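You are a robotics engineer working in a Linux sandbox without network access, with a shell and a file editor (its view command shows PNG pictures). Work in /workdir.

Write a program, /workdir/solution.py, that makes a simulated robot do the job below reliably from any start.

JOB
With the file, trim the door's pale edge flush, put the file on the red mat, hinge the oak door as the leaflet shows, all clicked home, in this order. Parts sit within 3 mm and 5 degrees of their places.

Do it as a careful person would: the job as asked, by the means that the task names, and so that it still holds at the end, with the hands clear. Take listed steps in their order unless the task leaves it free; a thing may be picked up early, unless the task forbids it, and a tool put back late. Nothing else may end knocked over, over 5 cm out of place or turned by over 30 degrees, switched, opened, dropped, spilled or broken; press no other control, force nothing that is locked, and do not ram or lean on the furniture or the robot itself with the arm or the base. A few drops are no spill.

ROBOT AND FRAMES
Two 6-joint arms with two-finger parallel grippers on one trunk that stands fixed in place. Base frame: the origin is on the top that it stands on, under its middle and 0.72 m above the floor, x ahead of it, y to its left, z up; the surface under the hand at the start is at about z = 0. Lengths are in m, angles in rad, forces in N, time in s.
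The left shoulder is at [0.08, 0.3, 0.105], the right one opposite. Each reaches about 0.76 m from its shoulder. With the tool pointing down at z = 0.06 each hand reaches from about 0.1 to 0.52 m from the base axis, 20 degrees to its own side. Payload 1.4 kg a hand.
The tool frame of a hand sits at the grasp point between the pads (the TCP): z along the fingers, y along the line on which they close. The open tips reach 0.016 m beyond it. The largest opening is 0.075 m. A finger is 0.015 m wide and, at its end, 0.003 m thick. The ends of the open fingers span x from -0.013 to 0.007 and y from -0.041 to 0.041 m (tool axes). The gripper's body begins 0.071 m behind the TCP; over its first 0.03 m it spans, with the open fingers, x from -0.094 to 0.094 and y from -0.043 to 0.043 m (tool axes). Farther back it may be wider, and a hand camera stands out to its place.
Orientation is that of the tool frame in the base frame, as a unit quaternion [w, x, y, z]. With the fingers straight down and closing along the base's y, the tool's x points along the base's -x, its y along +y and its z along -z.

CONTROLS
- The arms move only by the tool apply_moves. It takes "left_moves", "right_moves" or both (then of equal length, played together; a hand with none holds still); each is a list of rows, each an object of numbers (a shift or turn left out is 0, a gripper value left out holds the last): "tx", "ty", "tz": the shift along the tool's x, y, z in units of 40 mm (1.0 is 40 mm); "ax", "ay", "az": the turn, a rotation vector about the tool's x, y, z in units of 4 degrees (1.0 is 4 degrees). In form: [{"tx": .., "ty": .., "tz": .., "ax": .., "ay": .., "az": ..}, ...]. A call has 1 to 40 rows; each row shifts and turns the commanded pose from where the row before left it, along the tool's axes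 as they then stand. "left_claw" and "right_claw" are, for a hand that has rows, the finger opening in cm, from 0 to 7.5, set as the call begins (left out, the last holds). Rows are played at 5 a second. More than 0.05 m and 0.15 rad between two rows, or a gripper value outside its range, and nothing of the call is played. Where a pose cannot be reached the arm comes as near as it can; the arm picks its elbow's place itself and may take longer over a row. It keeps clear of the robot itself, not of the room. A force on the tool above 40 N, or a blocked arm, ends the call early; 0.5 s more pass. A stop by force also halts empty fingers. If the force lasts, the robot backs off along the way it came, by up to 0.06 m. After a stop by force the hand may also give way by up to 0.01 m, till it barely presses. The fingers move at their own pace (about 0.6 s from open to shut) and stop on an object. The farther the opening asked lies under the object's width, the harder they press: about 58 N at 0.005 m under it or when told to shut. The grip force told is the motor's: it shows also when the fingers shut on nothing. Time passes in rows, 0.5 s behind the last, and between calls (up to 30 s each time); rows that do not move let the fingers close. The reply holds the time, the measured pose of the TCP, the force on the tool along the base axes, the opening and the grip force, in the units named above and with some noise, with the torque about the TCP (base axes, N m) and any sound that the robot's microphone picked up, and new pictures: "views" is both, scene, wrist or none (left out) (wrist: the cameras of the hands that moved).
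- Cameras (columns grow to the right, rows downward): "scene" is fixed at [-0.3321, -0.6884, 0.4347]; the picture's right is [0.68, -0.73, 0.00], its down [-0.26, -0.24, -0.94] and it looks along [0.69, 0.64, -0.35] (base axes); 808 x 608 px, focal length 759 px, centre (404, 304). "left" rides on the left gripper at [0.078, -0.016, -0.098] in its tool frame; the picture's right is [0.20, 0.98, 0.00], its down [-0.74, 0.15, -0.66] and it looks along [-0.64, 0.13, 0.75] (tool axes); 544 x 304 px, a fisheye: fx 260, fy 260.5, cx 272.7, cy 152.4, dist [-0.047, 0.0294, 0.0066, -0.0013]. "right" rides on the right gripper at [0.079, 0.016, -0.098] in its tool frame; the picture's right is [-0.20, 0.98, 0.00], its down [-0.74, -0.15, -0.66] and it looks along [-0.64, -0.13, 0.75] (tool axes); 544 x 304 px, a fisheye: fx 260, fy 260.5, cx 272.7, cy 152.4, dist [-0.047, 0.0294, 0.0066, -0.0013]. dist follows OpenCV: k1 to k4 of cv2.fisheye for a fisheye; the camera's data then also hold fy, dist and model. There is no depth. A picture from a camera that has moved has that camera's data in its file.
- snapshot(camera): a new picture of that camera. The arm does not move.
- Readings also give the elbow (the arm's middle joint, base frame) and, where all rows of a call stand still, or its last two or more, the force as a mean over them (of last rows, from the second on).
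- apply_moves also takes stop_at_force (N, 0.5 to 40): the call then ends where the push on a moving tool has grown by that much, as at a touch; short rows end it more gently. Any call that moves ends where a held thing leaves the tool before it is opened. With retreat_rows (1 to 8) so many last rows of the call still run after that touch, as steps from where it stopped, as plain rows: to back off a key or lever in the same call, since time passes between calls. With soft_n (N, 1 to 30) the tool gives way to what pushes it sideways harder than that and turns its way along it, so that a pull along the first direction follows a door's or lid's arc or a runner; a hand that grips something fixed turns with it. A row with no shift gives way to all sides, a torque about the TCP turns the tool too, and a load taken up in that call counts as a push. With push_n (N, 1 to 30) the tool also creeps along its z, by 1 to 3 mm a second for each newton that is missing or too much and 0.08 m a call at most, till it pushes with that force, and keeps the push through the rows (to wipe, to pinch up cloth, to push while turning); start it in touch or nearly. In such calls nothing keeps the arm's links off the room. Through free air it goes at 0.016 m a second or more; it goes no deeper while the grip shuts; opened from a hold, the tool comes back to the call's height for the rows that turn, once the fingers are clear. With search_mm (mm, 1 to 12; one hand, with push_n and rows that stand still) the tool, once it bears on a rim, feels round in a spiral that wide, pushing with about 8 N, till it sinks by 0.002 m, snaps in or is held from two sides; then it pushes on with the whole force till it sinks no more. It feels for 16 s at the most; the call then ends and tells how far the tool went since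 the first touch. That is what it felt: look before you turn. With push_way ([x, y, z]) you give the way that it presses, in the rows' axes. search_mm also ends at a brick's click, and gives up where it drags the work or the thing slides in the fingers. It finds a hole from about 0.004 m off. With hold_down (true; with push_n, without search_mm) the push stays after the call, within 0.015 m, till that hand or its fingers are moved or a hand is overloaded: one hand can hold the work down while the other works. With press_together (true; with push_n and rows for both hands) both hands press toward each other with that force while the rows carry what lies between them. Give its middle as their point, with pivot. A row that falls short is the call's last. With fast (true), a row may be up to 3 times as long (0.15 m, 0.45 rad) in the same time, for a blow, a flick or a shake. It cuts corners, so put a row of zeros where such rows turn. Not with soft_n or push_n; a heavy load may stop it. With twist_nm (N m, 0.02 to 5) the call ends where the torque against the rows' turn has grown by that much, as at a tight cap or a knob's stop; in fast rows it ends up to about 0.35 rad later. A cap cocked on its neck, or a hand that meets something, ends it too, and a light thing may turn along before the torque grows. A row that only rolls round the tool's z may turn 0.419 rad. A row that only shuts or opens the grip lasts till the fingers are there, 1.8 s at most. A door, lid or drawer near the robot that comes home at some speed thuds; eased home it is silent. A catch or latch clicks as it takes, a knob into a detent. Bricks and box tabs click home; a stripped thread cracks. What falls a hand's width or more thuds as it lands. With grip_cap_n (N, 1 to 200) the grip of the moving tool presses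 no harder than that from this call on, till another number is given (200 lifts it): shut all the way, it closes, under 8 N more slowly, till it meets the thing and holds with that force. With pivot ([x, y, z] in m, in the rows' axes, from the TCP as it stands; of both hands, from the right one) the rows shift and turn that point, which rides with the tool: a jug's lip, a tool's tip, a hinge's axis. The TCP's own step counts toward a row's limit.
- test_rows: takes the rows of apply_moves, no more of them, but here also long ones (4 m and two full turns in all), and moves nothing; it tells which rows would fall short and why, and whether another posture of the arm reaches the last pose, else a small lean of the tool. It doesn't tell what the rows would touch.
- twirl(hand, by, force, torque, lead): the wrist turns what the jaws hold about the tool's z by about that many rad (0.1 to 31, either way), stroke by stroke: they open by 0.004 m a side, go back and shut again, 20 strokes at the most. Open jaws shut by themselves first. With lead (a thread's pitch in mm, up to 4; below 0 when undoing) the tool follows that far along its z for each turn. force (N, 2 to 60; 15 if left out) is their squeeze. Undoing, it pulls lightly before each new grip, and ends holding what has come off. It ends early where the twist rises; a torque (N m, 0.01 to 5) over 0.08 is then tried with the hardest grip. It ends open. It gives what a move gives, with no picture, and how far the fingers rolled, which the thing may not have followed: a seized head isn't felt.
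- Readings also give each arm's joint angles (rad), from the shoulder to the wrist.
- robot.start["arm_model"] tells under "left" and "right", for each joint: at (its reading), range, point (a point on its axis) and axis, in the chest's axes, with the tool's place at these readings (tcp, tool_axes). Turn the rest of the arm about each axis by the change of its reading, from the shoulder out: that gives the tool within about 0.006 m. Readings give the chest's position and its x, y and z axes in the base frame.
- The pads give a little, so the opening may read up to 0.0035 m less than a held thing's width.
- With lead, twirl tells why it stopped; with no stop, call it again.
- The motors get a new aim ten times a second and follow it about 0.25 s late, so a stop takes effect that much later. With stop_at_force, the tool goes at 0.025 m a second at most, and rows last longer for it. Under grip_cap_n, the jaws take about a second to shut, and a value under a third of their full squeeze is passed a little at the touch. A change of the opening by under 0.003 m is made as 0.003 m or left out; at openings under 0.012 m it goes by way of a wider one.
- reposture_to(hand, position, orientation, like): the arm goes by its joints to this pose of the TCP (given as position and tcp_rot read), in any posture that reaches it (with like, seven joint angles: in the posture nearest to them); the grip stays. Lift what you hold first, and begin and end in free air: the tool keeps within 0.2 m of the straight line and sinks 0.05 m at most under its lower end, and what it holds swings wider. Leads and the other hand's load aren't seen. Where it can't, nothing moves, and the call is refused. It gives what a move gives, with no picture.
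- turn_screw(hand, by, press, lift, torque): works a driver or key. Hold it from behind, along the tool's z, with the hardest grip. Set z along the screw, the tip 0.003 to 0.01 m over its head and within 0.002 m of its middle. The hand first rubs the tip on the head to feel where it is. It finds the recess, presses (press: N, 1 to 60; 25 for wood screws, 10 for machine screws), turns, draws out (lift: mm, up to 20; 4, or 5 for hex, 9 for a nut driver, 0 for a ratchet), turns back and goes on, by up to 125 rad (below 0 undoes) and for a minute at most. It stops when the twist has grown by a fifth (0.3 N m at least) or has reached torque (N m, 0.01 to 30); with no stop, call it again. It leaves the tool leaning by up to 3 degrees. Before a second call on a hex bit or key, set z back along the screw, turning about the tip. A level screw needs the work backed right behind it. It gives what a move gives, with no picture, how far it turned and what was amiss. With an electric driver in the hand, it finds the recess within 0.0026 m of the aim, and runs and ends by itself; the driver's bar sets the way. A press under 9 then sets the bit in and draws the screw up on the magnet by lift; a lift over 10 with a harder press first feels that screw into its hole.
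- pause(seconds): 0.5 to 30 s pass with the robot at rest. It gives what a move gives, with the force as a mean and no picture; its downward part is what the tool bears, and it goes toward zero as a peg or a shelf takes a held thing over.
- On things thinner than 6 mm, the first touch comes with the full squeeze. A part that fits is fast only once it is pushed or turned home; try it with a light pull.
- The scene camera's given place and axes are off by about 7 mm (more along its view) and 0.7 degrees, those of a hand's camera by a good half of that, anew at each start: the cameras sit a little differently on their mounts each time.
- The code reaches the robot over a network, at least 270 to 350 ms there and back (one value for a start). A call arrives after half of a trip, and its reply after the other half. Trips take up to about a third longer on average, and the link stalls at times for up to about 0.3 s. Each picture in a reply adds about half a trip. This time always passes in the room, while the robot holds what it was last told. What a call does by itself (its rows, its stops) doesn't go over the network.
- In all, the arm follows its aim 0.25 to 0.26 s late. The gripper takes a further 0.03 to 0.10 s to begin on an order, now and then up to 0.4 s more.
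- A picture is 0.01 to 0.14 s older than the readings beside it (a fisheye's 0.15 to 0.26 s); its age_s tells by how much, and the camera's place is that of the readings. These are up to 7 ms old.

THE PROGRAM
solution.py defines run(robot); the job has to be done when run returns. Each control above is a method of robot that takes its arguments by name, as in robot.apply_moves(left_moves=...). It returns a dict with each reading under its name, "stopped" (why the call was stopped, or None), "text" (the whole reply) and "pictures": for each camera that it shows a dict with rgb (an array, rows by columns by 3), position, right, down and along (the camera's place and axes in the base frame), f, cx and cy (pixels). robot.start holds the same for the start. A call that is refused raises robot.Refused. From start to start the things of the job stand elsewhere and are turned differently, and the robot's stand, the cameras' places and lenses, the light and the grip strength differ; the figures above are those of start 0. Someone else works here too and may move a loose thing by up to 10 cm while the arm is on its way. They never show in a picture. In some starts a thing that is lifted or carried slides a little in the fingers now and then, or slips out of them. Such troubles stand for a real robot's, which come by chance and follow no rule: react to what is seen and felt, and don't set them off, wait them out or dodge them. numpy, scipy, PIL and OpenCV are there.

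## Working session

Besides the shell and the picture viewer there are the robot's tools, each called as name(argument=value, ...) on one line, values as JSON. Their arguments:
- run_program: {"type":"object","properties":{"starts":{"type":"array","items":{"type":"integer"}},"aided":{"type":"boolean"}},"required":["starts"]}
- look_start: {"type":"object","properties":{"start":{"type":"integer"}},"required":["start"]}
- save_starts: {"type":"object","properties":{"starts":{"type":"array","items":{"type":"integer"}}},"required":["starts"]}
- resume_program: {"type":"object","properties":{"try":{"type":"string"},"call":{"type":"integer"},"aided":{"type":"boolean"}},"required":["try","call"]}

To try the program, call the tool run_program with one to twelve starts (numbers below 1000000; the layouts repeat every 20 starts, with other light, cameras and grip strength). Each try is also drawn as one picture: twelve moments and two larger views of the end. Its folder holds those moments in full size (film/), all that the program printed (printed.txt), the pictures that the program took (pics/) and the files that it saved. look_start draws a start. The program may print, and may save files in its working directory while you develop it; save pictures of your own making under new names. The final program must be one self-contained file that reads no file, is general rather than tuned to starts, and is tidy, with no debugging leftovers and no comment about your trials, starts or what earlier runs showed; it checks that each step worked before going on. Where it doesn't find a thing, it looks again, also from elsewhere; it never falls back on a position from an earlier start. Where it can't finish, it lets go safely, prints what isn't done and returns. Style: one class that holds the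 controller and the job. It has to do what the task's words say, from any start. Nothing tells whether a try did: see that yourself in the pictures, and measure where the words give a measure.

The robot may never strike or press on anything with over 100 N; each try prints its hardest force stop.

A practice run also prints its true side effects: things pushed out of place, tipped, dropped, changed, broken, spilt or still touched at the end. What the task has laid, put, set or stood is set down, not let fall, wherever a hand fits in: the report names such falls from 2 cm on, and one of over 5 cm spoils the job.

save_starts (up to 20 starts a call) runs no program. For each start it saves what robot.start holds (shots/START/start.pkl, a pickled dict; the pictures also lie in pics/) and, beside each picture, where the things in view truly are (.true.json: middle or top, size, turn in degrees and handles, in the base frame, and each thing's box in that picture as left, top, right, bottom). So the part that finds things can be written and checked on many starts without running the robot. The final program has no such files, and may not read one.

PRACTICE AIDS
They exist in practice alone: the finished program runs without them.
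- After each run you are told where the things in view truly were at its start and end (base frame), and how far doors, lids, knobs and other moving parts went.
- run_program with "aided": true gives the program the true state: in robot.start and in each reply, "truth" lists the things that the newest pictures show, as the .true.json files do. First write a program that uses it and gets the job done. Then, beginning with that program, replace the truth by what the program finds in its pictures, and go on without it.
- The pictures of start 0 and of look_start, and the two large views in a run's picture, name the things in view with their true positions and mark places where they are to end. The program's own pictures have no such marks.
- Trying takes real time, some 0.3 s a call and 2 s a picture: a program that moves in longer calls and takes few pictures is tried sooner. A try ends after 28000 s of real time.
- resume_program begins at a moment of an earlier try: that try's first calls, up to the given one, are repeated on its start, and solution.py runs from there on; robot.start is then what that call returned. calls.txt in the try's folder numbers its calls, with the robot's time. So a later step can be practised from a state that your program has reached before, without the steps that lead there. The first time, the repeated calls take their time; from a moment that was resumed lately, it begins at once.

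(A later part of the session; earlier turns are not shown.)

```bash
cd /workdir/dev/src; cat 47_room.py 50_sight.py
```

```text
    # ------------------------------------------------------------------ keeping clear of things

    def room(self, without=None):
        """Height maps of all that stands on the table: a tight and a loose one for poses, and one for routes."""
        things, tall, feet = np.zeros((3,) + MAP_SIZE, np.float32)
        solids = [apply(part.pose, solid.corners) for part in self.parts for solid in part.shape.solids
                  if part is not without and part.in_hand is None]
        for corners in sorted(solids, key=lambda corners: corners[:, 2].max()):
            draw_level(things, corners[:, :2], corners[:, 2].max())
        leaflets = np.arange(MAP_SIZE[0]) / 1000 + MAP_CORNER[0] - BOARD_HALF[0] + 0.002
        tall += np.clip(2.7 * leaflets, 0, 0.3)[:, None]
        for hand in HANDS:
            draw_level(tall, rectangle(-0.035, 0.035, 0.095), 0.004, self.foot(hand)[:2])
            draw_level(tall, circle(0.051), 0.3, self.foot(hand)[:2])
            draw_level(feet, rectangle(-0.045, 0.045, 0.113), 0.075, self.foot(hand)[:2])
        draw_level(tall, circle(0.055), 0.5, inverse(self.board)[:2, 3])
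        maps = [np.maximum(widened(np.maximum(self.floor, things), cells), widened(tall, more))
                for cells, more in ((1, 7), (4, 10), (12, 0))]
        return maps[:2] + [np.maximum(maps[2], feet)]

    def gripper_points(self, tools, openings):
        openings = np.asarray(openings)[..., None, None]
        return apply(tools, self.gripper.points + openings / 2 * self.gripper.sides[:, None] * EY)

    def elbow_room(self, hand, joints, openings):
        """How far the hand stays from the limit that the robot keeps round itself, and from the other arm."""
        arm = self.arms[hand]
        mirror = np.array([1, np.sign(arm.points[0, 1]), 1])
        balls = np.vstack([HAND_BALLS, FINGER_BALLS, FINGER_BALLS * (1, -1, 1, 1)])
        sides = np.repeat((0, 0.5, -0.5), (len(HAND_BALLS), len(FINGER_BALLS), len(FINGER_BALLS)))[:, None] * EY
        middles = apply(self.chain(arm, joints)[0], (balls[:, :3] + np.asarray(openings)[..., None, None] * sides) * mirror)
        other = middles - arm.points[0] * (1, -1, 0)
        gaps = length(other - np.minimum(other[..., 2:], 0.35) * EZ) - 0.075
        middles[..., 1] = np.abs(middles[..., 1])
        for ball in BODY_BALLS:
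            gaps = np.minimum(gaps, length(middles - ball[:3]) - ball[3])
        return (gaps - balls[:, 3]).min(-1)

    def pose_costs(self, hand, tools, openings, room, margin=0.0):
        """How awkward each tool pose is; infinite where it is out of reach or has less than margin under it."""
        costs, openings = np.full(len(tools), np.inf), np.broadcast_to(openings, len(tools))
        for first in range(0, len(tools), 4000):
            joints, raised = (self.solve(hand, shifted(tools[first:first + 4000], lift * EZ), 0) for lift in (0, 0.03))
            slack = np.minimum(self.slack(hand, joints), self.slack(hand, raised) + 0.03)
            some, joints, slack = first + np.flatnonzero(slack > 0.05), joints[slack > 0.05], slack[slack > 0.05]
            points = self.gripper_points(tools[some], openings[some]) - np.outer(self.gripper.margins, EZ)
            tight, loose = (gap_under(heights, points) - margin for heights in room[:2])
            free = self.elbow_room(hand, joints, openings[some])
            lean = np.degrees(np.arccos(-tools[some, 2, 2].clip(-1, 1)))
            cost = 0.06 / slack + (lean / 45) ** 2 + 0.15 * joints[:, 5] ** 2 + 2 * np.clip(1 - free / 0.025, 0, 1)
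            cost += np.clip(-loose / 0.002, 0, 1) + np.clip(1 - tight / 0.0015, 0, 1)
            costs[some] = np.where((tight > 0) & (free > 0), cost, np.inf)
        for other, tool in self.shunned:
            apart = length(tools[:, :3, 3] - tool[:3, 3]) / 0.03 + (3 - (tools * tool)[:, :3, :3].sum((1, 2))) / 0.15
            costs += 6 * np.clip(1 - apart, 0, 1) * (other == hand)
        return costs

    def route(self, hand, stations, heights, margin):
        """Joint readings through these stations, raised so that margin stays under the gripper and what it holds."""
        arm = self.arms[hand]
        path = np.vstack([np.linspace(first, second, int(np.abs(second - first).max() / 0.07) + 2)
                          for first, second in zip(stations, stations[1:])])
        tools = self.true_chain(hand, path)[0] @ arm.local
        points = [self.gripper_points(tools, opening) for opening in (self.opening(hand), 0.075 * (arm.held is None))]
        if arm.held is not None:
            points[1] = apply(tools @ arm.held.in_hand, arm.held.shape.outline)
        lifts = np.clip(margin - gap_under(heights, np.concatenate(points, 1)), 0, None)
        path = self.solve(hand, shifted(tools, cv2.dilate(lifts[:, None], np.ones((3, 1))) * EZ))
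        ways = np.vstack([stations[0], path])
        fits = lifts.max() < 0.14 and all(room.min() > min(room[0] - 0.005, 0) for room in
                                          (self.slack(hand, ways), self.elbow_room(hand, ways, self.opening(hand)) + 0.005))
        return np.vstack([path, stations[-1]]) if fits else None

    def travel(self, hand, target, **options):
        """Takes the tool to target over all that is in its way, after the other hand has made room."""
        other = HANDS[hand == "left"]
        if not self.arms[other].parked and not self.park(other):
            return False
        self.arms[hand].parked = False
        return self.go_over(hand, target, **options)

    def go_over(self, hand, target, **options):
        arm, heights = self.arms[hand], self.room()[2]
        arm.local = np.eye(4)
        here, there = self.read_joints(hand), self.solve(hand, target)
        middle = self.solve(hand, tool_pose(self.foot(hand) + (0.24, 0, 0.14), 0, 5))
        middle[0] = (here[0] + there[0]) / 2
        out, back = (np.r_[np.clip(0.5 * joints[0], -0.5, 0.5), joints[1:]] for joints in (here, there))
        wide = self.solve(hand, shifted(np.array([self.tool(hand), target]), (0.07, 0, 0.035)))
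        for stations in ((here, there), (here, *wide, there), (here, middle, there), (here, wide[0], middle, there),
                         (here, middle, wide[1], there), (here, out, middle, back, there)):
            for margin in (0.05, 0.025, 0.008) if arm.held is None else (0.022, 0.008):
                path = self.route(hand, stations, heights, margin)
                if path is not None:
                    done = self.follow(hand, path, 0.045, rest=2, **options)
                    arm.aim = arm.aim - (0.35 * self.astray(hand) if done else 0)
                    return done
        return False

    def park(self, hand):
        side = 1 if hand == "left" else -1
        self.arms[hand].parked = self.go_over(hand, tool_pose(self.foot(hand) + (0.2, side * 0.12, 0.18), side * 20, 5))
        return self.arms[hand].parked

    def gaze(self, hand, spot, swerve, distance, ahead=False):
        """A view of spot from about that distance; None if there is none.

        It looks about swerve degrees off the arm's own line or, with ahead, off the board's x axis.
        """
        way, eye = EX if ahead else spot - self.foot(hand), self.mount(hand)[:3, 3]
        turns, leans, scales = combinations(np.arange(-90, 91, 10.0), np.arange(-48, 41, 8.0), (1, 1.1, 1.25, 1.4))
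        tools = tool_pose((0, 0, 0), np.degrees(np.arctan2(way[1], way[0])) + swerve + turns, 5 + leans)
        aims = eye + unit(TIP + 0.012 * EX - eye) * distance * scales[:, None]
        tools = shifted(tools, spot - apply(tools, aims[:, None])[:, 0])
        costs = self.pose_costs(hand, tools, 0.075, self.room(), 0.015) + np.abs(turns) / 20 + np.abs(leans) / 16 + 8 * scales
        eyes = apply(tools, eye)
        costs[~unblocked(eyes, spot + 0.002 * EZ) | ahead & (unit(spot - eyes)[:, 0] < 0.38)] = np.inf
        if np.isfinite(costs.min()) and self.travel(hand, tools[costs.argmin()], claw=0.075, picture=True):
            return self.look(hand)
        return None

    def nearest_hands(self, spot):
        """The hands in the order in which they suit a look at spot; one that is at work comes first if it can."""
        return sorted(HANDS, key=lambda hand: length(spot - self.foot(hand)) + 0.12 * self.arms[hand].parked)

    def views_of(self, spot, swerves, distance, ahead=False):
        """Views of spot from several sides, by the first hand that gets any."""
        for hand in self.nearest_hands(spot):
            views = list(filter(None, (self.gaze(hand, spot, swerve, distance, ahead) for swerve in swerves)))
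            if views:
                return views
        return []

    # ------------------------------------------------------------------ seeing where the hands are

    def find_board(self, views, weights):
        """Lays the mat's outline over the red that the views show; tells whether it fits."""
        step, best = 0.004, (0, None)
        xs, ys = np.arange(0.0, 0.64, step), np.arange(-0.7, 0.25, step)
        size = np.round(np.array(MAT_HALF) * 2 / step).astype(int)
        outline = np.pad(np.ones(size, np.float32), 8, constant_values=-3)
        for yaw in np.radians(np.arange(-20, 21, 2)):
            grid = plane_grid(xs, ys, MAT_TOP) @ turn(EZ * yaw).T
            red = sum(weight * sample(redness(view.rgb), project(view, grid)) for view, weight in zip(views, weights))
            scores = cv2.GaussianBlur(cv2.matchTemplate(red, outline, cv2.TM_CCORR), (0, 0), 2)
            if scores.max() > best[0]:
                row, column = np.unravel_index(scores.argmax(), scores.shape) + (np.array(outline.shape) - 1) / 2
                middle = np.array([xs[0] + row * step, ys[0] + column * step - MAT_Y, 0])
                best = (scores.max(), pose(turn(EZ * yaw) @ middle, turn(EZ * yaw)))
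        if best[0] < 0.15 * size.prod():
            return False
        self.board = best[1]
        return True

    def gripper_mask(self, view, tool, opening):
        """Where the picture shows the gripper itself or lies outside the lens."""
        rows, columns = np.indices(view.rgb.shape[:2])
        mask = (np.hypot(columns - view.centre[0], rows - view.centre[1]) > 268).astype(np.uint8)
        mask[:2] = mask[-2:] = 1
        hulls = [[(x, y, -0.072) for x in (-0.09, 0.008) for y in np.linspace(-0.05, 0.05, 7)]]
        for sign in (1, -1):
            sections = [[(x, sign * (opening / 2 + y), z) for x in (back, front) for y in (0, thick)]
                        for z, back, front, thick in FINGER]
            hulls += [first + second for first, second in zip(sections, sections[1:])]
        for hull in hulls:
            fill_hull(mask, view, apply(tool, hull))
        return mask

    def calibrate_mount(self, hand, picture):
        """Places the camera on the hand by where it sees the open fingertips."""
        arm = self.arms[hand]
        view = make_view(picture, arm.mount)
        tips = TIP + np.outer((1, -1), EY) * (self.opening(hand) / 2 + 0.0015)
        found = [find_tip(view, pixel) for pixel in project(view, tips)]
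        if any(pixel is None for pixel in found):
            return
        frame = arm.mount
        for _ in range(4):
            miss = (project(view, tips, frame) - found).ravel()
            slopes = np.stack([(project(view, tips, shifted(frame, 1e-6 * axis)) - found).ravel() - miss
                               for axis in np.eye(3)], 1) / 1e-6
            frame = shifted(frame, -np.linalg.lstsq(slopes, miss, rcond=None)[0])
        if np.abs(miss).max() < 1.5 and length(frame[:3, 3] - arm.mount[:3, 3]) < 0.02:
            arm.tips.append(frame[:3, 3])
            arm.mount = pose(np.median(arm.tips, 0), frame[:3, :3])

    def picture(self, hand):
        """The picture that came with the last move, or else a new one."""
        pictures, self.reading = self.reading.get("pictures") or {}, dict(self.reading, pictures=None)
        if hand not in pictures:
            reply = self.robot.snapshot(camera=hand)
            self.listen(reply)
            pictures = reply["pictures"]
        return pictures[hand]

    def look(self, hand):
        """A picture from the hand, with the camera placed by the board's edges; an unstrained arm learns from it."""
        arm, picture = self.arms[hand], self.picture(hand)
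        joints = self.read_joints(hand) - arm.strain
        if len(arm.tips) < 5 and self.opening(hand) > 0.07:
            self.calibrate_mount(hand, picture)
        tool, points, axes = self.true_chain(hand, joints)
        view = make_view(picture, tool @ self.mount(hand))
        view.hand, view.smooth = hand, cv2.GaussianBlur(view.rgb.astype(np.float32), (0, 0), 0.7)
        view.gripper = self.gripper_mask(view, tool, self.opening(hand))
        view.blocked = cv2.dilate(self.hidden(view, tool), np.ones((9, 9), np.uint8))

        eye = view.frame[:3, 3]
        by_joint = np.vstack([np.cross(axes, eye - points).T, axes.T])
        by_mount = np.vstack([np.cross(tool[:3, :3].T, eye - apply(tool, TIP)).T, tool[:3, :3]])
        by_lean = np.vstack([np.cross((EX, EY), eye - points[0]).T, np.eye(3, 2)])
        slopes = np.hstack([np.eye(6, 3), by_joint, (by_joint * self.loads(arm, joints))[:, 1:5], by_mount, by_lean])
        doubt = slopes @ arm.doubt @ slopes.T + by_joint @ by_joint.T * 0.002 ** 2 + np.diag([4e-4] * 3 + [1e-3] * 3) ** 2
        doubt += (by_joint * arm.strain) @ (by_joint * arm.strain).T / 2
        fits = [fit_board(view, doubt, np.zeros(6), (7, 4, 3, 2.5))]
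        if fits[0][2] < 0.9:
            twists = self.random.normal(size=(7, 6)) @ np.linalg.cholesky(doubt).T * np.linspace(0, 1.5, 7)[:, None]
            fits += [fit_board(view, doubt, twist, (3, 2.5, 2.5)) for twist in twists]
        if max(fit[2] for fit in fits) < 0.7 or not arm.sighted:
            fits += [fit_board(view, doubt, twist, (7, 4, 3, 2.5)) for twist in rough_twists(view, 3 * doubt, self.random)]
        twist, left, view.agree = max(fits, key=lambda fit: fit[2])
        view.twist, view.doubt = twist, doubt
        if view.agree > (0.35 if arm.sighted else 0.6):
            gain = arm.doubt @ slopes.T @ np.linalg.inv(doubt) * (not np.any(arm.strain))
            arm.errors = arm.errors + gain @ twist
            arm.doubt = arm.doubt - gain @ (doubt - left) @ gain.T + np.diag(0.05 * gain @ twist) ** 2
            arm.sighted, view.frame, view.doubt = True, nudged(view.frame, twist), left
        view.tool = view.frame @ inverse(self.mount(hand))
        arm.local = inverse(self.true_chain(hand, joints)[0]) @ view.tool
        return view

    def hidden(self, view, tool):
        """Where the gripper or a known part may hide the board's edges."""
        mask, held = view.gripper.copy(), self.arms[view.hand].held
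        for part in self.parts:
            frame = tool @ part.in_hand if part is held else part.pose
            if (frame[:3, 3] - view.frame[:3, 3]) @ view.frame[:3, 2] > 0.03:
                for solid in part.shape.solids:
                    fill_hull(mask, view, apply(frame, solid.corners))
        return mask

    def get_bearings(self):
        """Finds the board, and lets each arm learn its errors from a few looks at it."""
        views, weights = [make_view(self.robot.start["pictures"][camera]) for camera in ("scene", "right")], [1, 0.2]
        for x, y in ((0.3, -0.3), (0.3, -0.15), (0.28, -0.42)):
            self.move("right", tool_pose((x, y, 0.22), 0, 15), rest=2, picture=True)
            views, weights = views + [make_view(self.picture("right"))], weights + [0.3]
            if self.find_board(views, weights):
                break
        else:
            return False
        for hand, side in (("right", -1), ("left", 1)):
            arm = self.arms[hand]
            stations = ((-0.05, 0.13, 0.2, -15, 15), (-0.1, 0.13, 0.13, -70, 10), (-0.03, 0.12, 0.12, 20, 20),
                        (-0.08, 0.25, 0.13, 0, 0), (-0.05, 0.05, 0.17, -30, 10), (-0.02, 0.2, 0.17, -45, 10))
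            for count, (x, y, z, yaw, pitch) in enumerate(stations):
                joints = self.solve(hand, tool_pose((x, side * y, z), side * yaw, pitch))
                if self.slack(hand, joints) > 0 and (count < 4 or not arm.sighted):
                    self.swing(hand, joints, rest=2, picture=True)
                    self.look(hand)
            if not arm.sighted:
                return False
            if hand == "right":
                self.board = self.board @ pose(-arm.errors[:3] * (1, 1, 0))
                arm.errors[:2] = 0
                self.park(hand)
        return True
```

```bash
cd /workdir/dev/src; cat 30_shapes.py
```

```text
# ---------------------------------------------------------------------- the shapes of things


def rectangle(x_from, x_to, half_width):
    return [(x_to, half_width), (x_from, half_width), (x_from, -half_width), (x_to, -half_width)]


def circle(radius, x=0.0, count=20):
    return ring((x, 0, 0), radius, count)[0][:, :2]


def prism(outline, low, high, shade=0, axes=np.eye(3)):
    """A convex solid along the third of axes; its shade is 1 if it is pale, -1 if it is dark and 0 if it mirrors."""
    bottom, top = (np.c_[outline, np.full(len(outline), z)] @ axes for z in (low, high))
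    normals = np.vstack([unit(np.cross(np.roll(top, -1, 0) - top, axes[2])), axes[2], -axes[2]])
    edges = [line(rim[i - 1], rim[i], 0.002) for rim in (bottom, top) for i in range(len(rim))]
    rims = sum(len(points) for points, _ in edges)
    edges += [line(first, second, 0.002) for first, second in zip(bottom, top)]
    points, tangents = (np.vstack(part) for part in zip(*edges))
    return Record(normals=normals, offsets=(normals * np.vstack([top, top[0], bottom[0]])).sum(1),
                  points=points, tangents=tangents, corners=np.vstack([bottom, top]), shade=shade,
                  sharp=(np.arange(len(points)) < rims) | (len(outline) < 12))


def front_of(solids, points, way):
    """For sight lines through points, along way to the eye: how far ahead the nearest surface is, and its shade."""
    ahead, shade = np.full(len(points), -np.inf), np.zeros(len(points))
    for solid in solids:
        slopes = solid.normals @ way + 1e-12
        steps = (solid.offsets - points @ solid.normals.T) / slopes
        enter, leave = steps[:, slopes < 0].max(1), steps[:, slopes > 0].min(1)
        nearer = (enter < leave) & (leave > ahead)
        ahead[nearer], shade[nearer] = leave[nearer], solid.shade
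    return ahead, shade


def edge_table(solids, count, middle, radius):
    """For each way of looking, in steps of 10 degrees, count points within radius of middle on the edges that show.

    A row holds the point, the way across the edge to its paler side, the length that it stands
    for (mm), and whether the paler side is known.
    """
    points, tangents = np.vstack([s.points for s in solids]), np.vstack([s.tangents for s in solids])
    near = length(points - middle) <= radius
    points, tangents, sharp = points[near], tangents[near], np.concatenate([solid.sharp for solid in solids])[near]
    table = np.zeros((19, 36, count, 8), np.float32)
    for row, column in np.ndindex(19, 36):
        way = turn_about(EZ, 10.0 * column) @ turn_about(EY, 10.0 * row + 0.1) @ EZ
        across = np.cross(tangents, way)
        (first, shade), (second, other) = (front_of(solids, points + side * 1e-4 * unit(across), way) for side in (1, -1))
        rim = np.minimum(first, second) < -0.01
        shown = (np.maximum(first, second) < np.where(sharp, 0.0008, 0.002)) & (sharp | rim)
        weights = 2 * length(across) * shown * np.where(rim | (shade != other), 1, np.where(shade < 0, 0.15, 0.6))
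        picked = np.searchsorted(np.cumsum(weights), (np.arange(count) + 0.5) / count * weights.sum())
        table[row, column] = np.c_[points, unit(across) * np.where(shade < other, -1, 1)[:, None],
                                   np.full(len(points), weights.sum() / count), shade != other][picked]
    return table


def make_grips(choices, turns):
    """Tool poses, with their widths and costs, on a part that looks the same in so many turns about z.

    A choice gives the line that the fingers close on, the width, the point between the pads, how far
    the tips reach beyond it and stand back from it, and a cost; the tool may be at any angle round that line.
    """
    frames = []
    for closing, _, middle, (depth, back), _ in choices:
        along = np.eye(3)[np.flatnonzero(closing == 0)[-1]]
        angles = np.arange(0.0, 360 / turns if abs(closing[2]) == 1 else 360, 4.0)
        rotations = turn_about(closing, angles) @ np.c_[np.cross(closing, along), closing, along]
        frames.append(pose(middle, rotations) @ pose((0.3 * depth - 0.0015 + back, 0, depth - TIP[2])))
    widths, costs = (np.repeat([choice[i] for choice in choices], [len(some) for some in frames]) for i in (1, 4))
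    return Record(frames=np.concatenate(frames), widths=widths, costs=costs)


def make_shape(name, solids, count, rests, turns, grips, focus=None):
    """A kind of thing, which looks the same in so many turns about z.

    The keys of rests are the angles about x in which it can lie, the values the cost of leaving it so on its way.
    Focus is the middle and radius of the piece that is sought in pictures, if that is not all of it.
    """
    corners, costs = np.vstack([solid.corners for solid in solids]), list(rests.values())
    rests, twins = turn_about(EX, np.array(list(rests), float)), turn_about(EZ, np.arange(turns) * 360.0 / turns)
    middle, radius = focus or ((corners.min(0) + corners.max(0)) / 2, length(np.ptp(corners, axis=0)) / 2)
    return Record(name=name, solids=solids, table=edge_table(solids, count, middle, radius), corners=corners,
                  outline=np.vstack([corners] + [solid.points[::6] for solid in solids]),
                  middle=middle, radius=radius,
                  rests=rests, rest_costs=costs, ups=(rests[:, 2] @ twins).reshape(-1, 3), twins=pose(rotation=twins),
                  grips=make_grips(grips, turns))


def make_shapes():
    """Each part's origin lies on the face that it is seated with."""
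    flange = [(0.018, 0.017), (-0.001, 0.032), (-0.0185, 0.032), (-0.0185, -0.032), (-0.001, -0.032), (0.018, -0.017)]
    hinge = [prism(circle(0.017), -0.011, 0), prism(flange, 0, 0.0026),
             prism(rectangle(-0.0128, 0.011, 0.0104), 0.0026, FLANGE_TOP, -1),
             prism(rectangle(-0.0036, 0.0085, 0.006), FLANGE_TOP, 0.0126),
             prism(rectangle(0.0085, 0.069, 0.0075), 0.008, ARM_TOP - 0.0002),
             prism(rectangle(SLOT_X - 0.0102, SLOT_X + 0.0105, 0.003), ARM_TOP - 0.0002, ARM_TOP),
             prism(circle(0.0035, 0.0635, 12), ARM_TOP - 0.0002, ARM_TOP)]
    hinge_grips = [(closing, 0.015, (x, 0, 0.016), (0.005, 0), cost)
                   for closing in (EY, -EY) for x, cost in ((0.017, 0), (0.024, 0.4), (0.034, 1.5))]
    pin = [prism(circle(0.0065), 0, 0.0095, 1), prism(circle(0.0022, count=12), -0.0117, 0, 1)]
    pin_grips = [(EY, 0.013, (0, 0, 0.0055), reach, cost)
                 for reach, cost in (((0.0035, 0), 0), ((0.0016, 0), 0.4), ((0.0012, 0.002), 3.2))]
    pin_grips += [(closing, 0.022, (0, 0, -0.001), (0.004, 0), ROUGH) for closing in (EZ, -EZ)]
    pin_grips += [(turn_about(EX, askew) @ EY, 0.015, (0, 0, 0.005), (0.0016, 0), 3.5 + abs(askew) / 25)
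                  for askew in (-50.0, -32.0, -16.0, 16.0, 32.0, 50.0)]
    cover = [prism(rectangle(-0.0182, 0.0182, 0.0079), 0, 0.0073, -1),
             prism(rectangle(-0.01, 0.01, 0.0025), -0.0061, 0, -1)]
    cover_grips = [(closing, width, (0, 0, z), (depth, 0), cost + more)
                   for closing, width, cost in ((EY, 0.016, 0), (EX, 0.037, ROUGH))
                   for z, depth, more in ((0.0042, 0.0024, 0), (0.0053, 0.0013, 0.5))]
    cover_grips += [(EX, 0.037, (0, y, 0.0045), (0.0015, 0.0035), 3.5) for y in (-0.004, 0, 0.004)]
    cover_grips += [(closing, 0.0135, (0, 0, 0.0006), (0.002, 0), 3.5) for closing in (EZ, -EZ)]
    along_x = np.array([EY, EZ, EX])
    blade = [(0.1885, 0.0118), (-0.06, 0.0118), (-0.0746, 0.005), (-0.0746, -0.005), (-0.06, -0.0118), (0.1885, -0.0118)]
    file = [prism(blade, -0.0027, 0.0027), prism(circle(0.0073, count=12), -0.086, -0.0746, 1, along_x),
            prism(circle(0.0105, count=12), -0.14, -0.086, -1, along_x),
            prism(circle(0.011, count=12), -0.1885, -0.14, -1, along_x)]
    file_grips = [(closing, 0.025, (FILE_GRIP, 0, 0), (0.0055, 0), 0) for closing in (EY, -EY)]
    return {"file": make_shape("file", file, 100, {0: 2}, 1, file_grips, (-0.078 * EX, 0.028)),
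            "hinge": make_shape("hinge", hinge, 160, {0: 2}, 1, hinge_grips),
            "pin": make_shape("pin", pin, 50, {0: 2, 90: 2, 180: 2}, 24, pin_grips),
            "cover": make_shape("cover", cover, 64, {0: 2, 41: 5, 90: 2, 180: 2}, 2, cover_grips)}


def make_gripper():
    """Points on the outside of the shut gripper, the side (1, -1 or 0) to which each one opens, and the room it needs."""
    levels = np.array([16, 13, 10, 6, 1, -5, -13, -22, -32, -43, -57, -72]) / 1000
    z, share, outer, side = combinations(levels, (0, 0.5, 1), (0, 1), (1, -1))
    table = np.array(FINGER)[::-1].T
    back, front, thick = (np.interp(z, table[0], column) for column in table[1:])
    body = np.c_[tuple(combinations((-0.097, -0.06, -0.025, 0.014), (-0.047, 0, 0.047), (-0.068, -0.1)))]
    wrist = np.c_[tuple(combinations((-0.085, -0.005), (-0.04, 0.04), (-0.15, -0.22)))]
    ways = unit(np.c_[tuple(combinations(*[(-1, 0, 1)] * 3))])
    camera = 0.022 * ways + (0.078, 0, -0.098) + 0.016 * np.sign(ways) * EY
    points = np.vstack([np.c_[back + share * (front - back), side * outer * thick, z], body, wrist, camera])
    return Record(points=points, sides=np.r_[side, np.zeros(len(points) - len(side))],
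                  margins=0.04 * np.clip(TIP[2] - 0.01 - points[:, 2] + 0.5 * np.abs(points[:, 0]), 0, None))


def map_cells(points):
    return (points[..., 1::-1] - MAP_CORNER[::-1]) * 1000


def height_under(heights, points):
    cells = np.clip(np.rint(map_cells(points)).astype(np.int32), 0, (MAP_SIZE[1] - 1, MAP_SIZE[0] - 1))
    return heights[cells[..., 1], cells[..., 0]]


def draw_level(heights, outline, height, middle=(0, 0)):
    cells = np.rint(map_cells(np.add(outline, middle)) * 16).astype(np.int32)
    cv2.fillConvexPoly(heights, cv2.convexHull(cells), height, shift=4)


def make_floor():
    """The heights of table, board and door. Holes are drawn wide, so that their parts fit in with ease."""
    floor = np.zeros(MAP_SIZE, np.float32)
    draw_level(floor, rectangle(-BOARD_HALF[0], *BOARD_HALF), BOARD_TOP)
    draw_level(floor, rectangle(-MAT_HALF[0], *MAT_HALF), MAT_TOP, (0, MAT_Y))
    for x, y in zip(*combinations((-0.1, 0.1), (-0.15, 0.15))):
        draw_level(floor, rectangle(-0.016, 0.016, 0.016), 0.041, (DOOR_X + x, y))
    draw_level(floor, rectangle(-DOOR_HALF[0], *DOOR_HALF), DOOR_TOP, (DOOR_X, 0))
    for y in (CUP_Y, -CUP_Y):
        draw_level(floor, circle(CUP_RADIUS + 0.002), 0.038, (CUP_X, y))
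        for side in (HOLE_Y, -HOLE_Y):
            draw_level(floor, circle(0.004), 0.041, (HOLE_X, y + side))
    for middle in HOLDERS["hinge"]:
        draw_level(floor, circle(CUP_RADIUS + 0.002), 0.006, middle)
        draw_level(floor, rectangle(0.053, 0.063, 0.005), 0.026, middle)
    for middle in HOLDERS["pin"]:
        draw_level(floor, circle(0.004), 0.005, middle)
    for middle in HOLDERS["cover"]:
        draw_level(floor, rectangle(-0.012, 0.012, 0.004), 0.011, middle)
    return floor


def widened(heights, cells):
    return cv2.dilate(heights, cv2.getStructuringElement(cv2.MORPH_ELLIPSE, (2 * cells + 1,) * 2))


def gap_under(heights, points):
    return (points[..., 2] - height_under(heights, points)).min(-1)


def dropped(shape, frames, floor):
    """The part's poses, raised or lowered until it touches the floor."""
    return shifted(frames, -gap_under(floor, apply(frames, shape.corners))[..., None] * EZ)


def laid_file(shape, spot, yaw, floor):
    """The pose in which the file comes to rest over spot."""
    frames = pose(spot, turn_about(EZ, yaw) @ turn_about(EY, np.arange(-20, 20, 0.25)))
    frames = shifted(frames, -gap_under(floor, apply(frames, shape.outline))[:, None] * EZ)
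    return frames[apply(frames, FILE_BALANCE * EX)[:, 2].argmin()]


def filing_contact(yaw):
    """The point of the blade, just beyond the fingers, that bears on the door's edge."""
    ahead = 0.006 + 0.0045 / np.cos(np.radians(yaw))
    return np.stack(np.broadcast_arrays(FILE_GRIP + ahead, -0.0125 * np.sign(yaw), -0.003), -1)


def filing_pose(y, yaw):
    """The file with its tip a little raised, on the edge at y or as near to that as it can go without running off.

    At the door's corner it keeps farther back, so that the fingers do not catch on that.
    """
    y = np.sign(yaw) * np.minimum(np.sign(yaw) * y, DOOR_HALF[1] - 0.022)
    edge = np.stack(np.broadcast_arrays(EDGE_X - 0.003 * (np.sign(yaw) * y < -0.12), y, DOOR_TOP), -1)
    tilt = np.minimum(3.5, 5 * np.cos(np.radians(yaw)))
    return pose(edge, turn_about(EZ, yaw) @ turn_about(EY, -tilt)) @ pose(-filing_contact(yaw))


# ---------------------------------------------------------------------- fitting shapes to pictures


def make_window(view, spot, radius, boxes=(BOARD_BOX, DOOR_BOX)):
    """What a view shows round spot, as a plain camera would see it: edge maps at three blurs.

    A map holds the way to the paler side, as long as the edge is sure, and how far the sight reaches.
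    """
    eye, focal = view.frame[:3, 3], 300.0
    along = unit(spot - eye)
    right = unit(np.cross(view.frame[:3, 1], along))
    frame = pose(eye, np.c_[right, np.cross(along, right), along])
    half = int(min(focal * radius / length(spot - eye), 160)) + 6
    steps = np.arange(-half, half + 1) / focal
    rays = plane_grid(steps, steps, 1.0).transpose(1, 0, 2) @ frame[:3, :3].T
    pixels = project(view, eye + rays)
    colours = sample(view.rgb, pixels, mode=cv2.INTER_CUBIC).astype(np.float32)
    light = cv2.GaussianBlur(colours, (0, 0), 5) + 12
    reach = np.min([box_entry(eye, rays, *box) for box in boxes], 0).clip(0, 2) + 0.001 if boxes else 2
    free = 1 - cv2.dilate(sample(view.gripper, pixels, 1, cv2.INTER_NEAREST), np.ones((5, 5), np.uint8))
    maps = []
    for blur in (3.0, 1.7, 0.9):
        smooth = cv2.GaussianBlur(colours, (0, 0), blur)
        slope = (cv2.Scharr(smooth, -1, 1, 0) + 1j * cv2.Scharr(smooth, -1, 0, 1)) * (blur + 1) / 16 / light
        way = np.sqrt((slope ** 2).mean(-1))
        way *= np.where((way * slope[..., 2].conj()).real < 0, -1, 1) * free
        way /= cv2.dilate(np.abs(way), np.ones((int(3 * blur) | 3,) * 2, np.uint8)) + 0.05
        maps.append(np.dstack([way.real, way.imag, reach * free]).astype(np.float32))
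    return Record(back=inverse(frame), focal=focal, half=half, maps=maps, colours=colours)


def edge_match(shape, window, frames, level):
    """For each pose of the part: the length of its edges that the window confirms, and of those in sight (mm)."""
    local = (window.back @ frames).astype(np.float32)
    way = unit(-(apply(local, shape.middle)[:, None] @ local[:, :3, :3])[:, 0])
    rows = shape.table[np.rint(np.degrees(np.arccos(way[:, 2].clip(-1, 1))) / 10).astype(int),
                       np.rint(np.degrees(np.arctan2(way[:, 1], way[:, 0])) / 10).astype(int) % 36]
    rows = rows[:, ::1 if level else 2]
    points, across = apply(local, rows[..., :3]), rows[..., 3:6] @ local[:, :2, :3].transpose(0, 2, 1)
    found = sample(window.maps[level], points[..., :2] * (window.focal / points[..., 2:]) + window.half)
    along = found[..., 0] * across[..., 0] + found[..., 1] * across[..., 1]
    along = np.where(rows[..., 7] > 0, np.maximum(along, 0), np.abs(along))
    weights = rows[..., 6] * (points[..., 2] < found[..., 2]) * (1 if level else 2)
    return (weights * along ** 3 / (found[..., 0] ** 2 + found[..., 1] ** 2 + 1e-6)).sum(1), weights.sum(1)


def fit_score(shape, windows, frames, level):
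    return sum(np.dot((1, -0.3), edge_match(shape, window, frames, level)) for window in windows)


def best_turn(shape, view, pivot, axis, frame, angles, boxes=()):
    """The one of the angles (degrees) about axis through pivot that suits the view best, that pose and its share."""
    frames = pose(pivot, turn_about(axis, angles)) @ shifted(frame, -pivot)
    middles = apply(frames, shape.middle)
    windows = [make_window(view, middles.mean(0), shape.radius + length(np.ptp(middles, axis=0)) / 2, boxes)]
    best = np.argmax(sum(fit_score(shape, windows, frames, level) for level in (1, 2)) - 0.3 * np.abs(angles).clip(0, 30))
    return angles[best], frames[best], fit_score(shape, windows, frames[[best]], 2)[0] / shape.table[..., 6].sum(-1).mean()


def rest_cost(shape, frames, floor):
    """Counts against poses that sink into the floor, float over it, lean or are upside down."""
    gap = gap_under(floor, apply(frames, shape.corners)) * 1000
    lean = np.degrees(np.arccos((frames[:, 2, :3] @ shape.ups.T).max(1).clip(-1, 1)))
    faults = 2 * np.clip(-gap - 1, 0, 8) + np.clip(gap - 1, 0, 6) + np.minimum(lean / 3, 3) + 2 * (frames[:, 2, 2] < -0.9)
    return shape.radius * 80 * faults


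def fit_shape(shape, windows, frames, cost, random, freedom=np.ones(6), stages=((0, 40), (1, 14), (2, 5), (2, 2))):
    """Climbs from the best of these poses to the one that suits the windows; returns it and its score."""
    for stage, (level, keep) in enumerate(stages):
        scores = fit_score(shape, windows, frames, level) - cost(frames)
        best = np.argsort(-scores)[:keep]
        frames, scores, brood = frames[best], scores[best], 160 // len(best) + 4
        for _ in range(8):
            sizes = 0.003 * 0.55 ** stage * random.uniform(0.3, 1, (len(frames), brood, 1)) ** 2
            twists = random.normal(size=(len(frames), brood, 6)) * sizes * np.repeat([1, 1.2 / shape.radius], 3)
            twists[:, ::2] *= (1, 1, 0, 0, 0, 1)
            middles = frames @ pose(shape.middle)
            tried = (nudged(middles[:, None], twists * freedom) @ pose(-shape.middle)).reshape(-1, 4, 4)
            results = (fit_score(shape, windows, tried, level) - cost(tried)).reshape(-1, brood)
            better = results.max(1) > scores
            frames[better] = tried[np.arange(len(frames)) * brood + results.argmax(1)][better]
            scores = np.maximum(scores, results.max(1))
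    return frames[scores.argmax()], scores.max()


def rest_guesses(shape, rest, spot, spread, count, floor, random):
    """Poses in which the part might lie within spread of spot."""
    leans = random.normal(size=(count, 3)) * (0.28, 0.28, 0) * (random.random((count, 1)) < 0.5)
    rotations = turn_about(EZ, random.uniform(0, 360, count)) @ turn(leans) @ rest
    middles = spot + random.uniform(-spread, spread, (count, 3))
    return dropped(shape, pose(middles - rotations @ shape.middle, rotations), floor)


def levelled(shape, frame):
    """A fitted pose without the small lean that a fit leaves; a round part's y axis is laid level."""
    if len(shape.twins) > 2:
        side = unit(np.cross(frame[:3, 2], EZ + 1e-5 * EX))
        frame = pose(frame[:3, 3], np.c_[np.cross(side, frame[:3, 2]), side, frame[:3, 2]])
    ups = shape.ups @ frame[:3, :3].T
    lean, rolls = np.cross(ups[ups[:, 2].argmax()], EZ), len(shape.twins) > 2 and abs(frame[2, 2]) < 0.5
    if length(lean) > 0.003 * (1 + rolls) / (shape.radius + 0.004):
        return frame
    return nudged(frame @ pose(shape.middle), np.r_[0, 0, 0, lean]) @ pose(-shape.middle)


def in_sight(view, spots):
    """Whether neither the gripper nor the board hides these spots from the view."""
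    eye, spots = view.frame[:3, 3], np.asarray(spots)
    hidden = sample(view.gripper, project(view, spots).reshape((1, 1, 2) if spots.ndim == 1 else (len(spots), -1, 2)),
                    1, cv2.INTER_NEAREST).reshape(spots.shape[:-1])
    return (hidden == 0) & unblocked(eye, spots)


def unblocked(eyes, spots):
    return np.minimum(box_entry(eyes, spots - eyes, *BOARD_BOX), box_entry(eyes, spots - eyes, *DOOR_BOX)) > 1


def grid_colours(view, grid):
    """The logarithms of the colours that the view shows on a grid, and where it shows them."""
    colours = np.log(cv2.GaussianBlur(sample(view.smooth, project(view, grid)), (0, 0), 1.1) + 12)
    return colours, in_sight(view, grid) & (length(grid - view.frame[:3, 3]) < 0.42)


def file_marks(view, grid):
    """How much darker, and how much greyer, than both its sides each point of the grid is; and whether it shows."""
    colours, seen = grid_colours(view, grid)
    disc = cv2.getStructuringElement(cv2.MORPH_ELLIPSE, (19, 19))
    marks = [cv2.morphologyEx(image * seen, cv2.MORPH_BLACKHAT, disc)
             for image in (colours[..., 0], colours[..., 0] - colours[..., 2])]
    return np.dstack([marks[0].clip(0, 1), (2 * marks[1]).clip(0, 1), np.ones(seen.shape, np.float32)]) * seen[..., None]


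def ridge_heights(view, ys):
    """How much a pale line stands out along the door's near edge at each of ys, and whether the view can tell."""
    edge, steps = np.stack(np.broadcast_arrays(EDGE_X, ys, DOOR_TOP), 1), np.arange(-0.0035, 0.0061, 0.0005)
    sight = unit(edge - view.frame[:3, 3])
    grid = edge[:, None] + steps[:, None] * unit(np.cross(sight, EY))[:, None]
    light = np.log(cv2.blur(sample(view.smooth, project(view, grid))[..., 1], (1, 5)) + 8)
    before, behind = np.minimum.accumulate(light, 1), np.minimum.accumulate(light[:, ::-1], 1)[:, ::-1]
    free = in_sight(view, grid - 0.01 * sight[:, None]).all(1) & (sight[:, 0] > 0.27)
    return (light - np.maximum(before, behind))[:, 4:-5].max(1), cv2.erode(np.uint8(free), np.ones((9, 1)))[:, 0] > 0


def blobs(view, grid, shade):
    """Small pale or dark patches on the grid that are less brown than wood, as (strength, spot)."""
    colours, seen = grid_colours(view, grid)
    image = shade * (colours[..., 2] if shade > 0 else colours.mean(2))
    around = np.maximum(*(cv2.morphologyEx(image, cv2.MORPH_OPEN, np.ones(size)) for size in ((27, 1), (1, 27))))
    if seen.sum() < 100:
        return []
    brown = colours[..., 0] - colours[..., 2]
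    neutral = np.clip((max(np.percentile(brown[seen], 90), 0.45) - brown - 0.06) / 0.1, 0, 1)
    strength = cv2.GaussianBlur((image - around) * neutral * cv2.erode(np.uint8(seen), None), (0, 0), 2 - shade / 2)
    peaks = (strength == cv2.dilate(strength, np.ones((9, 9)))) & (strength > 0.08)
    return list(zip(strength[peaks], grid[peaks]))
```

```bash
cd /workdir/dev; cat util.py tv.py sv.py; grep -n "v8[0-9]" ../runs/031_start162/trace.txt | cut -c1-200 | head -30; grep -n '!!' ../runs/031_start16[0-3]/trace.txt | cut -c1-220
```

```text
import pickle, cv2, numpy as np
from job import *
np.set_printoptions(linewidth=200,suppress=True,precision=2)
def save(f,im): cv2.imwrite('/workdir/pics/'+f,np.ascontiguousarray(im[...,::-1] if im.ndim==3 else im))
def grid(ims,cols):
    h=max(i.shape[0] for i in ims); w=max(i.shape[1] for i in ims); r=(len(ims)+cols-1)//cols
    M=np.zeros((h*r,w*cols,3),np.uint8)
    for k,i in enumerate(ims): M[k//cols*h:k//cols*h+i.shape[0],k%cols*w:k%cols*w+i.shape[1]]=i if i.ndim==3 else i[...,None]
    return M
def load(f): return pickle.load(open(f,'rb'))
def start(s): return load(f'/workdir/shots/{s}/start.pkl')
def true_board(s):
    import json
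    return np.array([t for t in json.load(open(f'/workdir/shots/{s%20}/pics/000_scene.true.json'))['things'] if 'board' in t['name']][0]['centre'][:2]+[0])
def big(view,scale=1,gamma=1):
    return cv2.resize((255*(view.rgb/255.)**gamma).astype(np.uint8),None,fx=scale,fy=scale,interpolation=cv2.INTER_CUBIC)
def dots(im,view,P,scale=1,col=(0,255,0),r=1):
    for u in (project(view,P)+.5)*scale-.5:
        if abs(u).max()<1e4: cv2.circle(im,tuple(np.round(u*8).astype(int).tolist()),int(r*8),col,-1,cv2.LINE_AA,3)
    return im
def lines(im,view,Ls,scale=1,col=(0,255,0)):
    for L in Ls:
        uv=(project(view,L)+0.5)*scale-0.5
        cv2.polylines(im,[np.round(np.clip(uv,-5000,5000)*8).astype(np.int32)],False,col,1,cv2.LINE_AA,3)
    return im
def outline(im,mask,scale=1,col=(0,255,255)):
    m=cv2.resize(mask.astype(np.uint8),None,fx=scale,fy=scale,interpolation=cv2.INTER_NEAREST)
    cv2.drawContours(im,cv2.findContours(m,cv2.RETR_LIST,cv2.CHAIN_APPROX_NONE)[0],-1,col,1); return im
def offline(s):
    j=DoorJob(Record(start=start(s))); j.board=pose(true_board(s)); return j
def calls(d):
    out=[]
    with open(d+'/log.pkl','rb') as F:
        while True:
            try: out.append(pickle.load(F))
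            except EOFError: return out
from exp import *
SH=make_shapes()
def getv(run,n,j=None):
    d=glob.glob(f'/workdir/runs/{run}*')[0]; v=load(f'{d}/v{n:03d}.pkl'); v.smooth=cv2.GaussianBlur(v.rgb.astype(np.float32),(0,0),.7)
    v.gripper=DoorJob.gripper_mask(None,v,v.tool,v.opening); return v
def overlay(v,items,scale=2,crop=None,gamma=.8):
    im=big(v,scale,gamma)
    for shape,F,col in items:
        way=unit((v.frame[:3,3]-apply(F,shape.middle))@F[:3,:3]); rows=shape.table[round(np.degrees(np.arccos(way[2]))/10),round(np.degrees(np.arctan2(way[1],way[0]))/10)%36]
        dots(im,v,apply(F,rows[:,:3]),scale,col,.9)
    if crop is not None:
        P,h=crop; c=np.round((project(v,P)+.5)*scale).astype(int); h*=scale; im=np.pad(im,((2*h,)*2,(2*h,)*2,(0,0)))[c[1]+h:c[1]+3*h,c[0]+h:c[0]+3*h]
    return im[::-1,::-1].copy()
def label(im,t): cv2.putText(im,t,(3,13),0,.45,(0,255,0)); return im
"""sv.py out cols scale run:n,n,n ..."""
import sys,glob; from util import *
out,cols,scale=sys.argv[1],int(sys.argv[2]),float(sys.argv[3]); ims=[]
for a in sys.argv[4:]:
    r,ns=a.split(':'); d=glob.glob(f'/workdir/runs/{r}*')[0]
    for n in ns.split(','):
        im=big(load(f'{d}/v{int(n):03d}.pkl'),scale,.8)[::-1,::-1].copy(); cv2.putText(im,f'{r}:{n}',(4,14),0,.45,(0,255,0)); ims.append(im)
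save(out,grid(ims,cols))
80:208 v82 examine hinge [28, -84, 49] t0 h-7 share 0.28 err [-0.4, -0.0, -1.1] t0 y-97.0
82:209 v83 hover hinge [28, -84, 49] t0 h-7 share 0.20 err [-0.3, -0.3, -1.1] t0 y-97.0 moved [0.1, -0.3, 0.0, 0.0, 0.0, 0.0]
85:224 v88 examine hinge [-49, -309, 38] t41 h35 share -0.03 err [-78.2, -214.3, -3.3] t33 y-89.0
../runs/031_start161/trace.txt:72:168 !!  heard: snap
../runs/031_start161/trace.txt:79:183 !!  heard: snap
../runs/031_start161/trace.txt:89:199 !!  heard: snap
../runs/031_start161/trace.txt:109:249 !! stopped in row 4 (left hand): the force on the tool passed its limit at 40 N (the readings are from after the stop); the commanded pose is now the measured one
../runs/031_start161/trace.txt:111:256 !! stopped in row 3 (left hand): the force on the tool passed its limit at 40 N (the readings are from after the stop); the commanded pose is now the measured one
../runs/031_start162/trace.txt:57:154 !! stopped in row 9 (left hand): the held thing left the tool; the commanded pose is now the measured one
../runs/031_start162/trace.txt:84:215 !! stopped in row 5 (left hand): the held thing left the tool; the commanded pose is now the measured one
```

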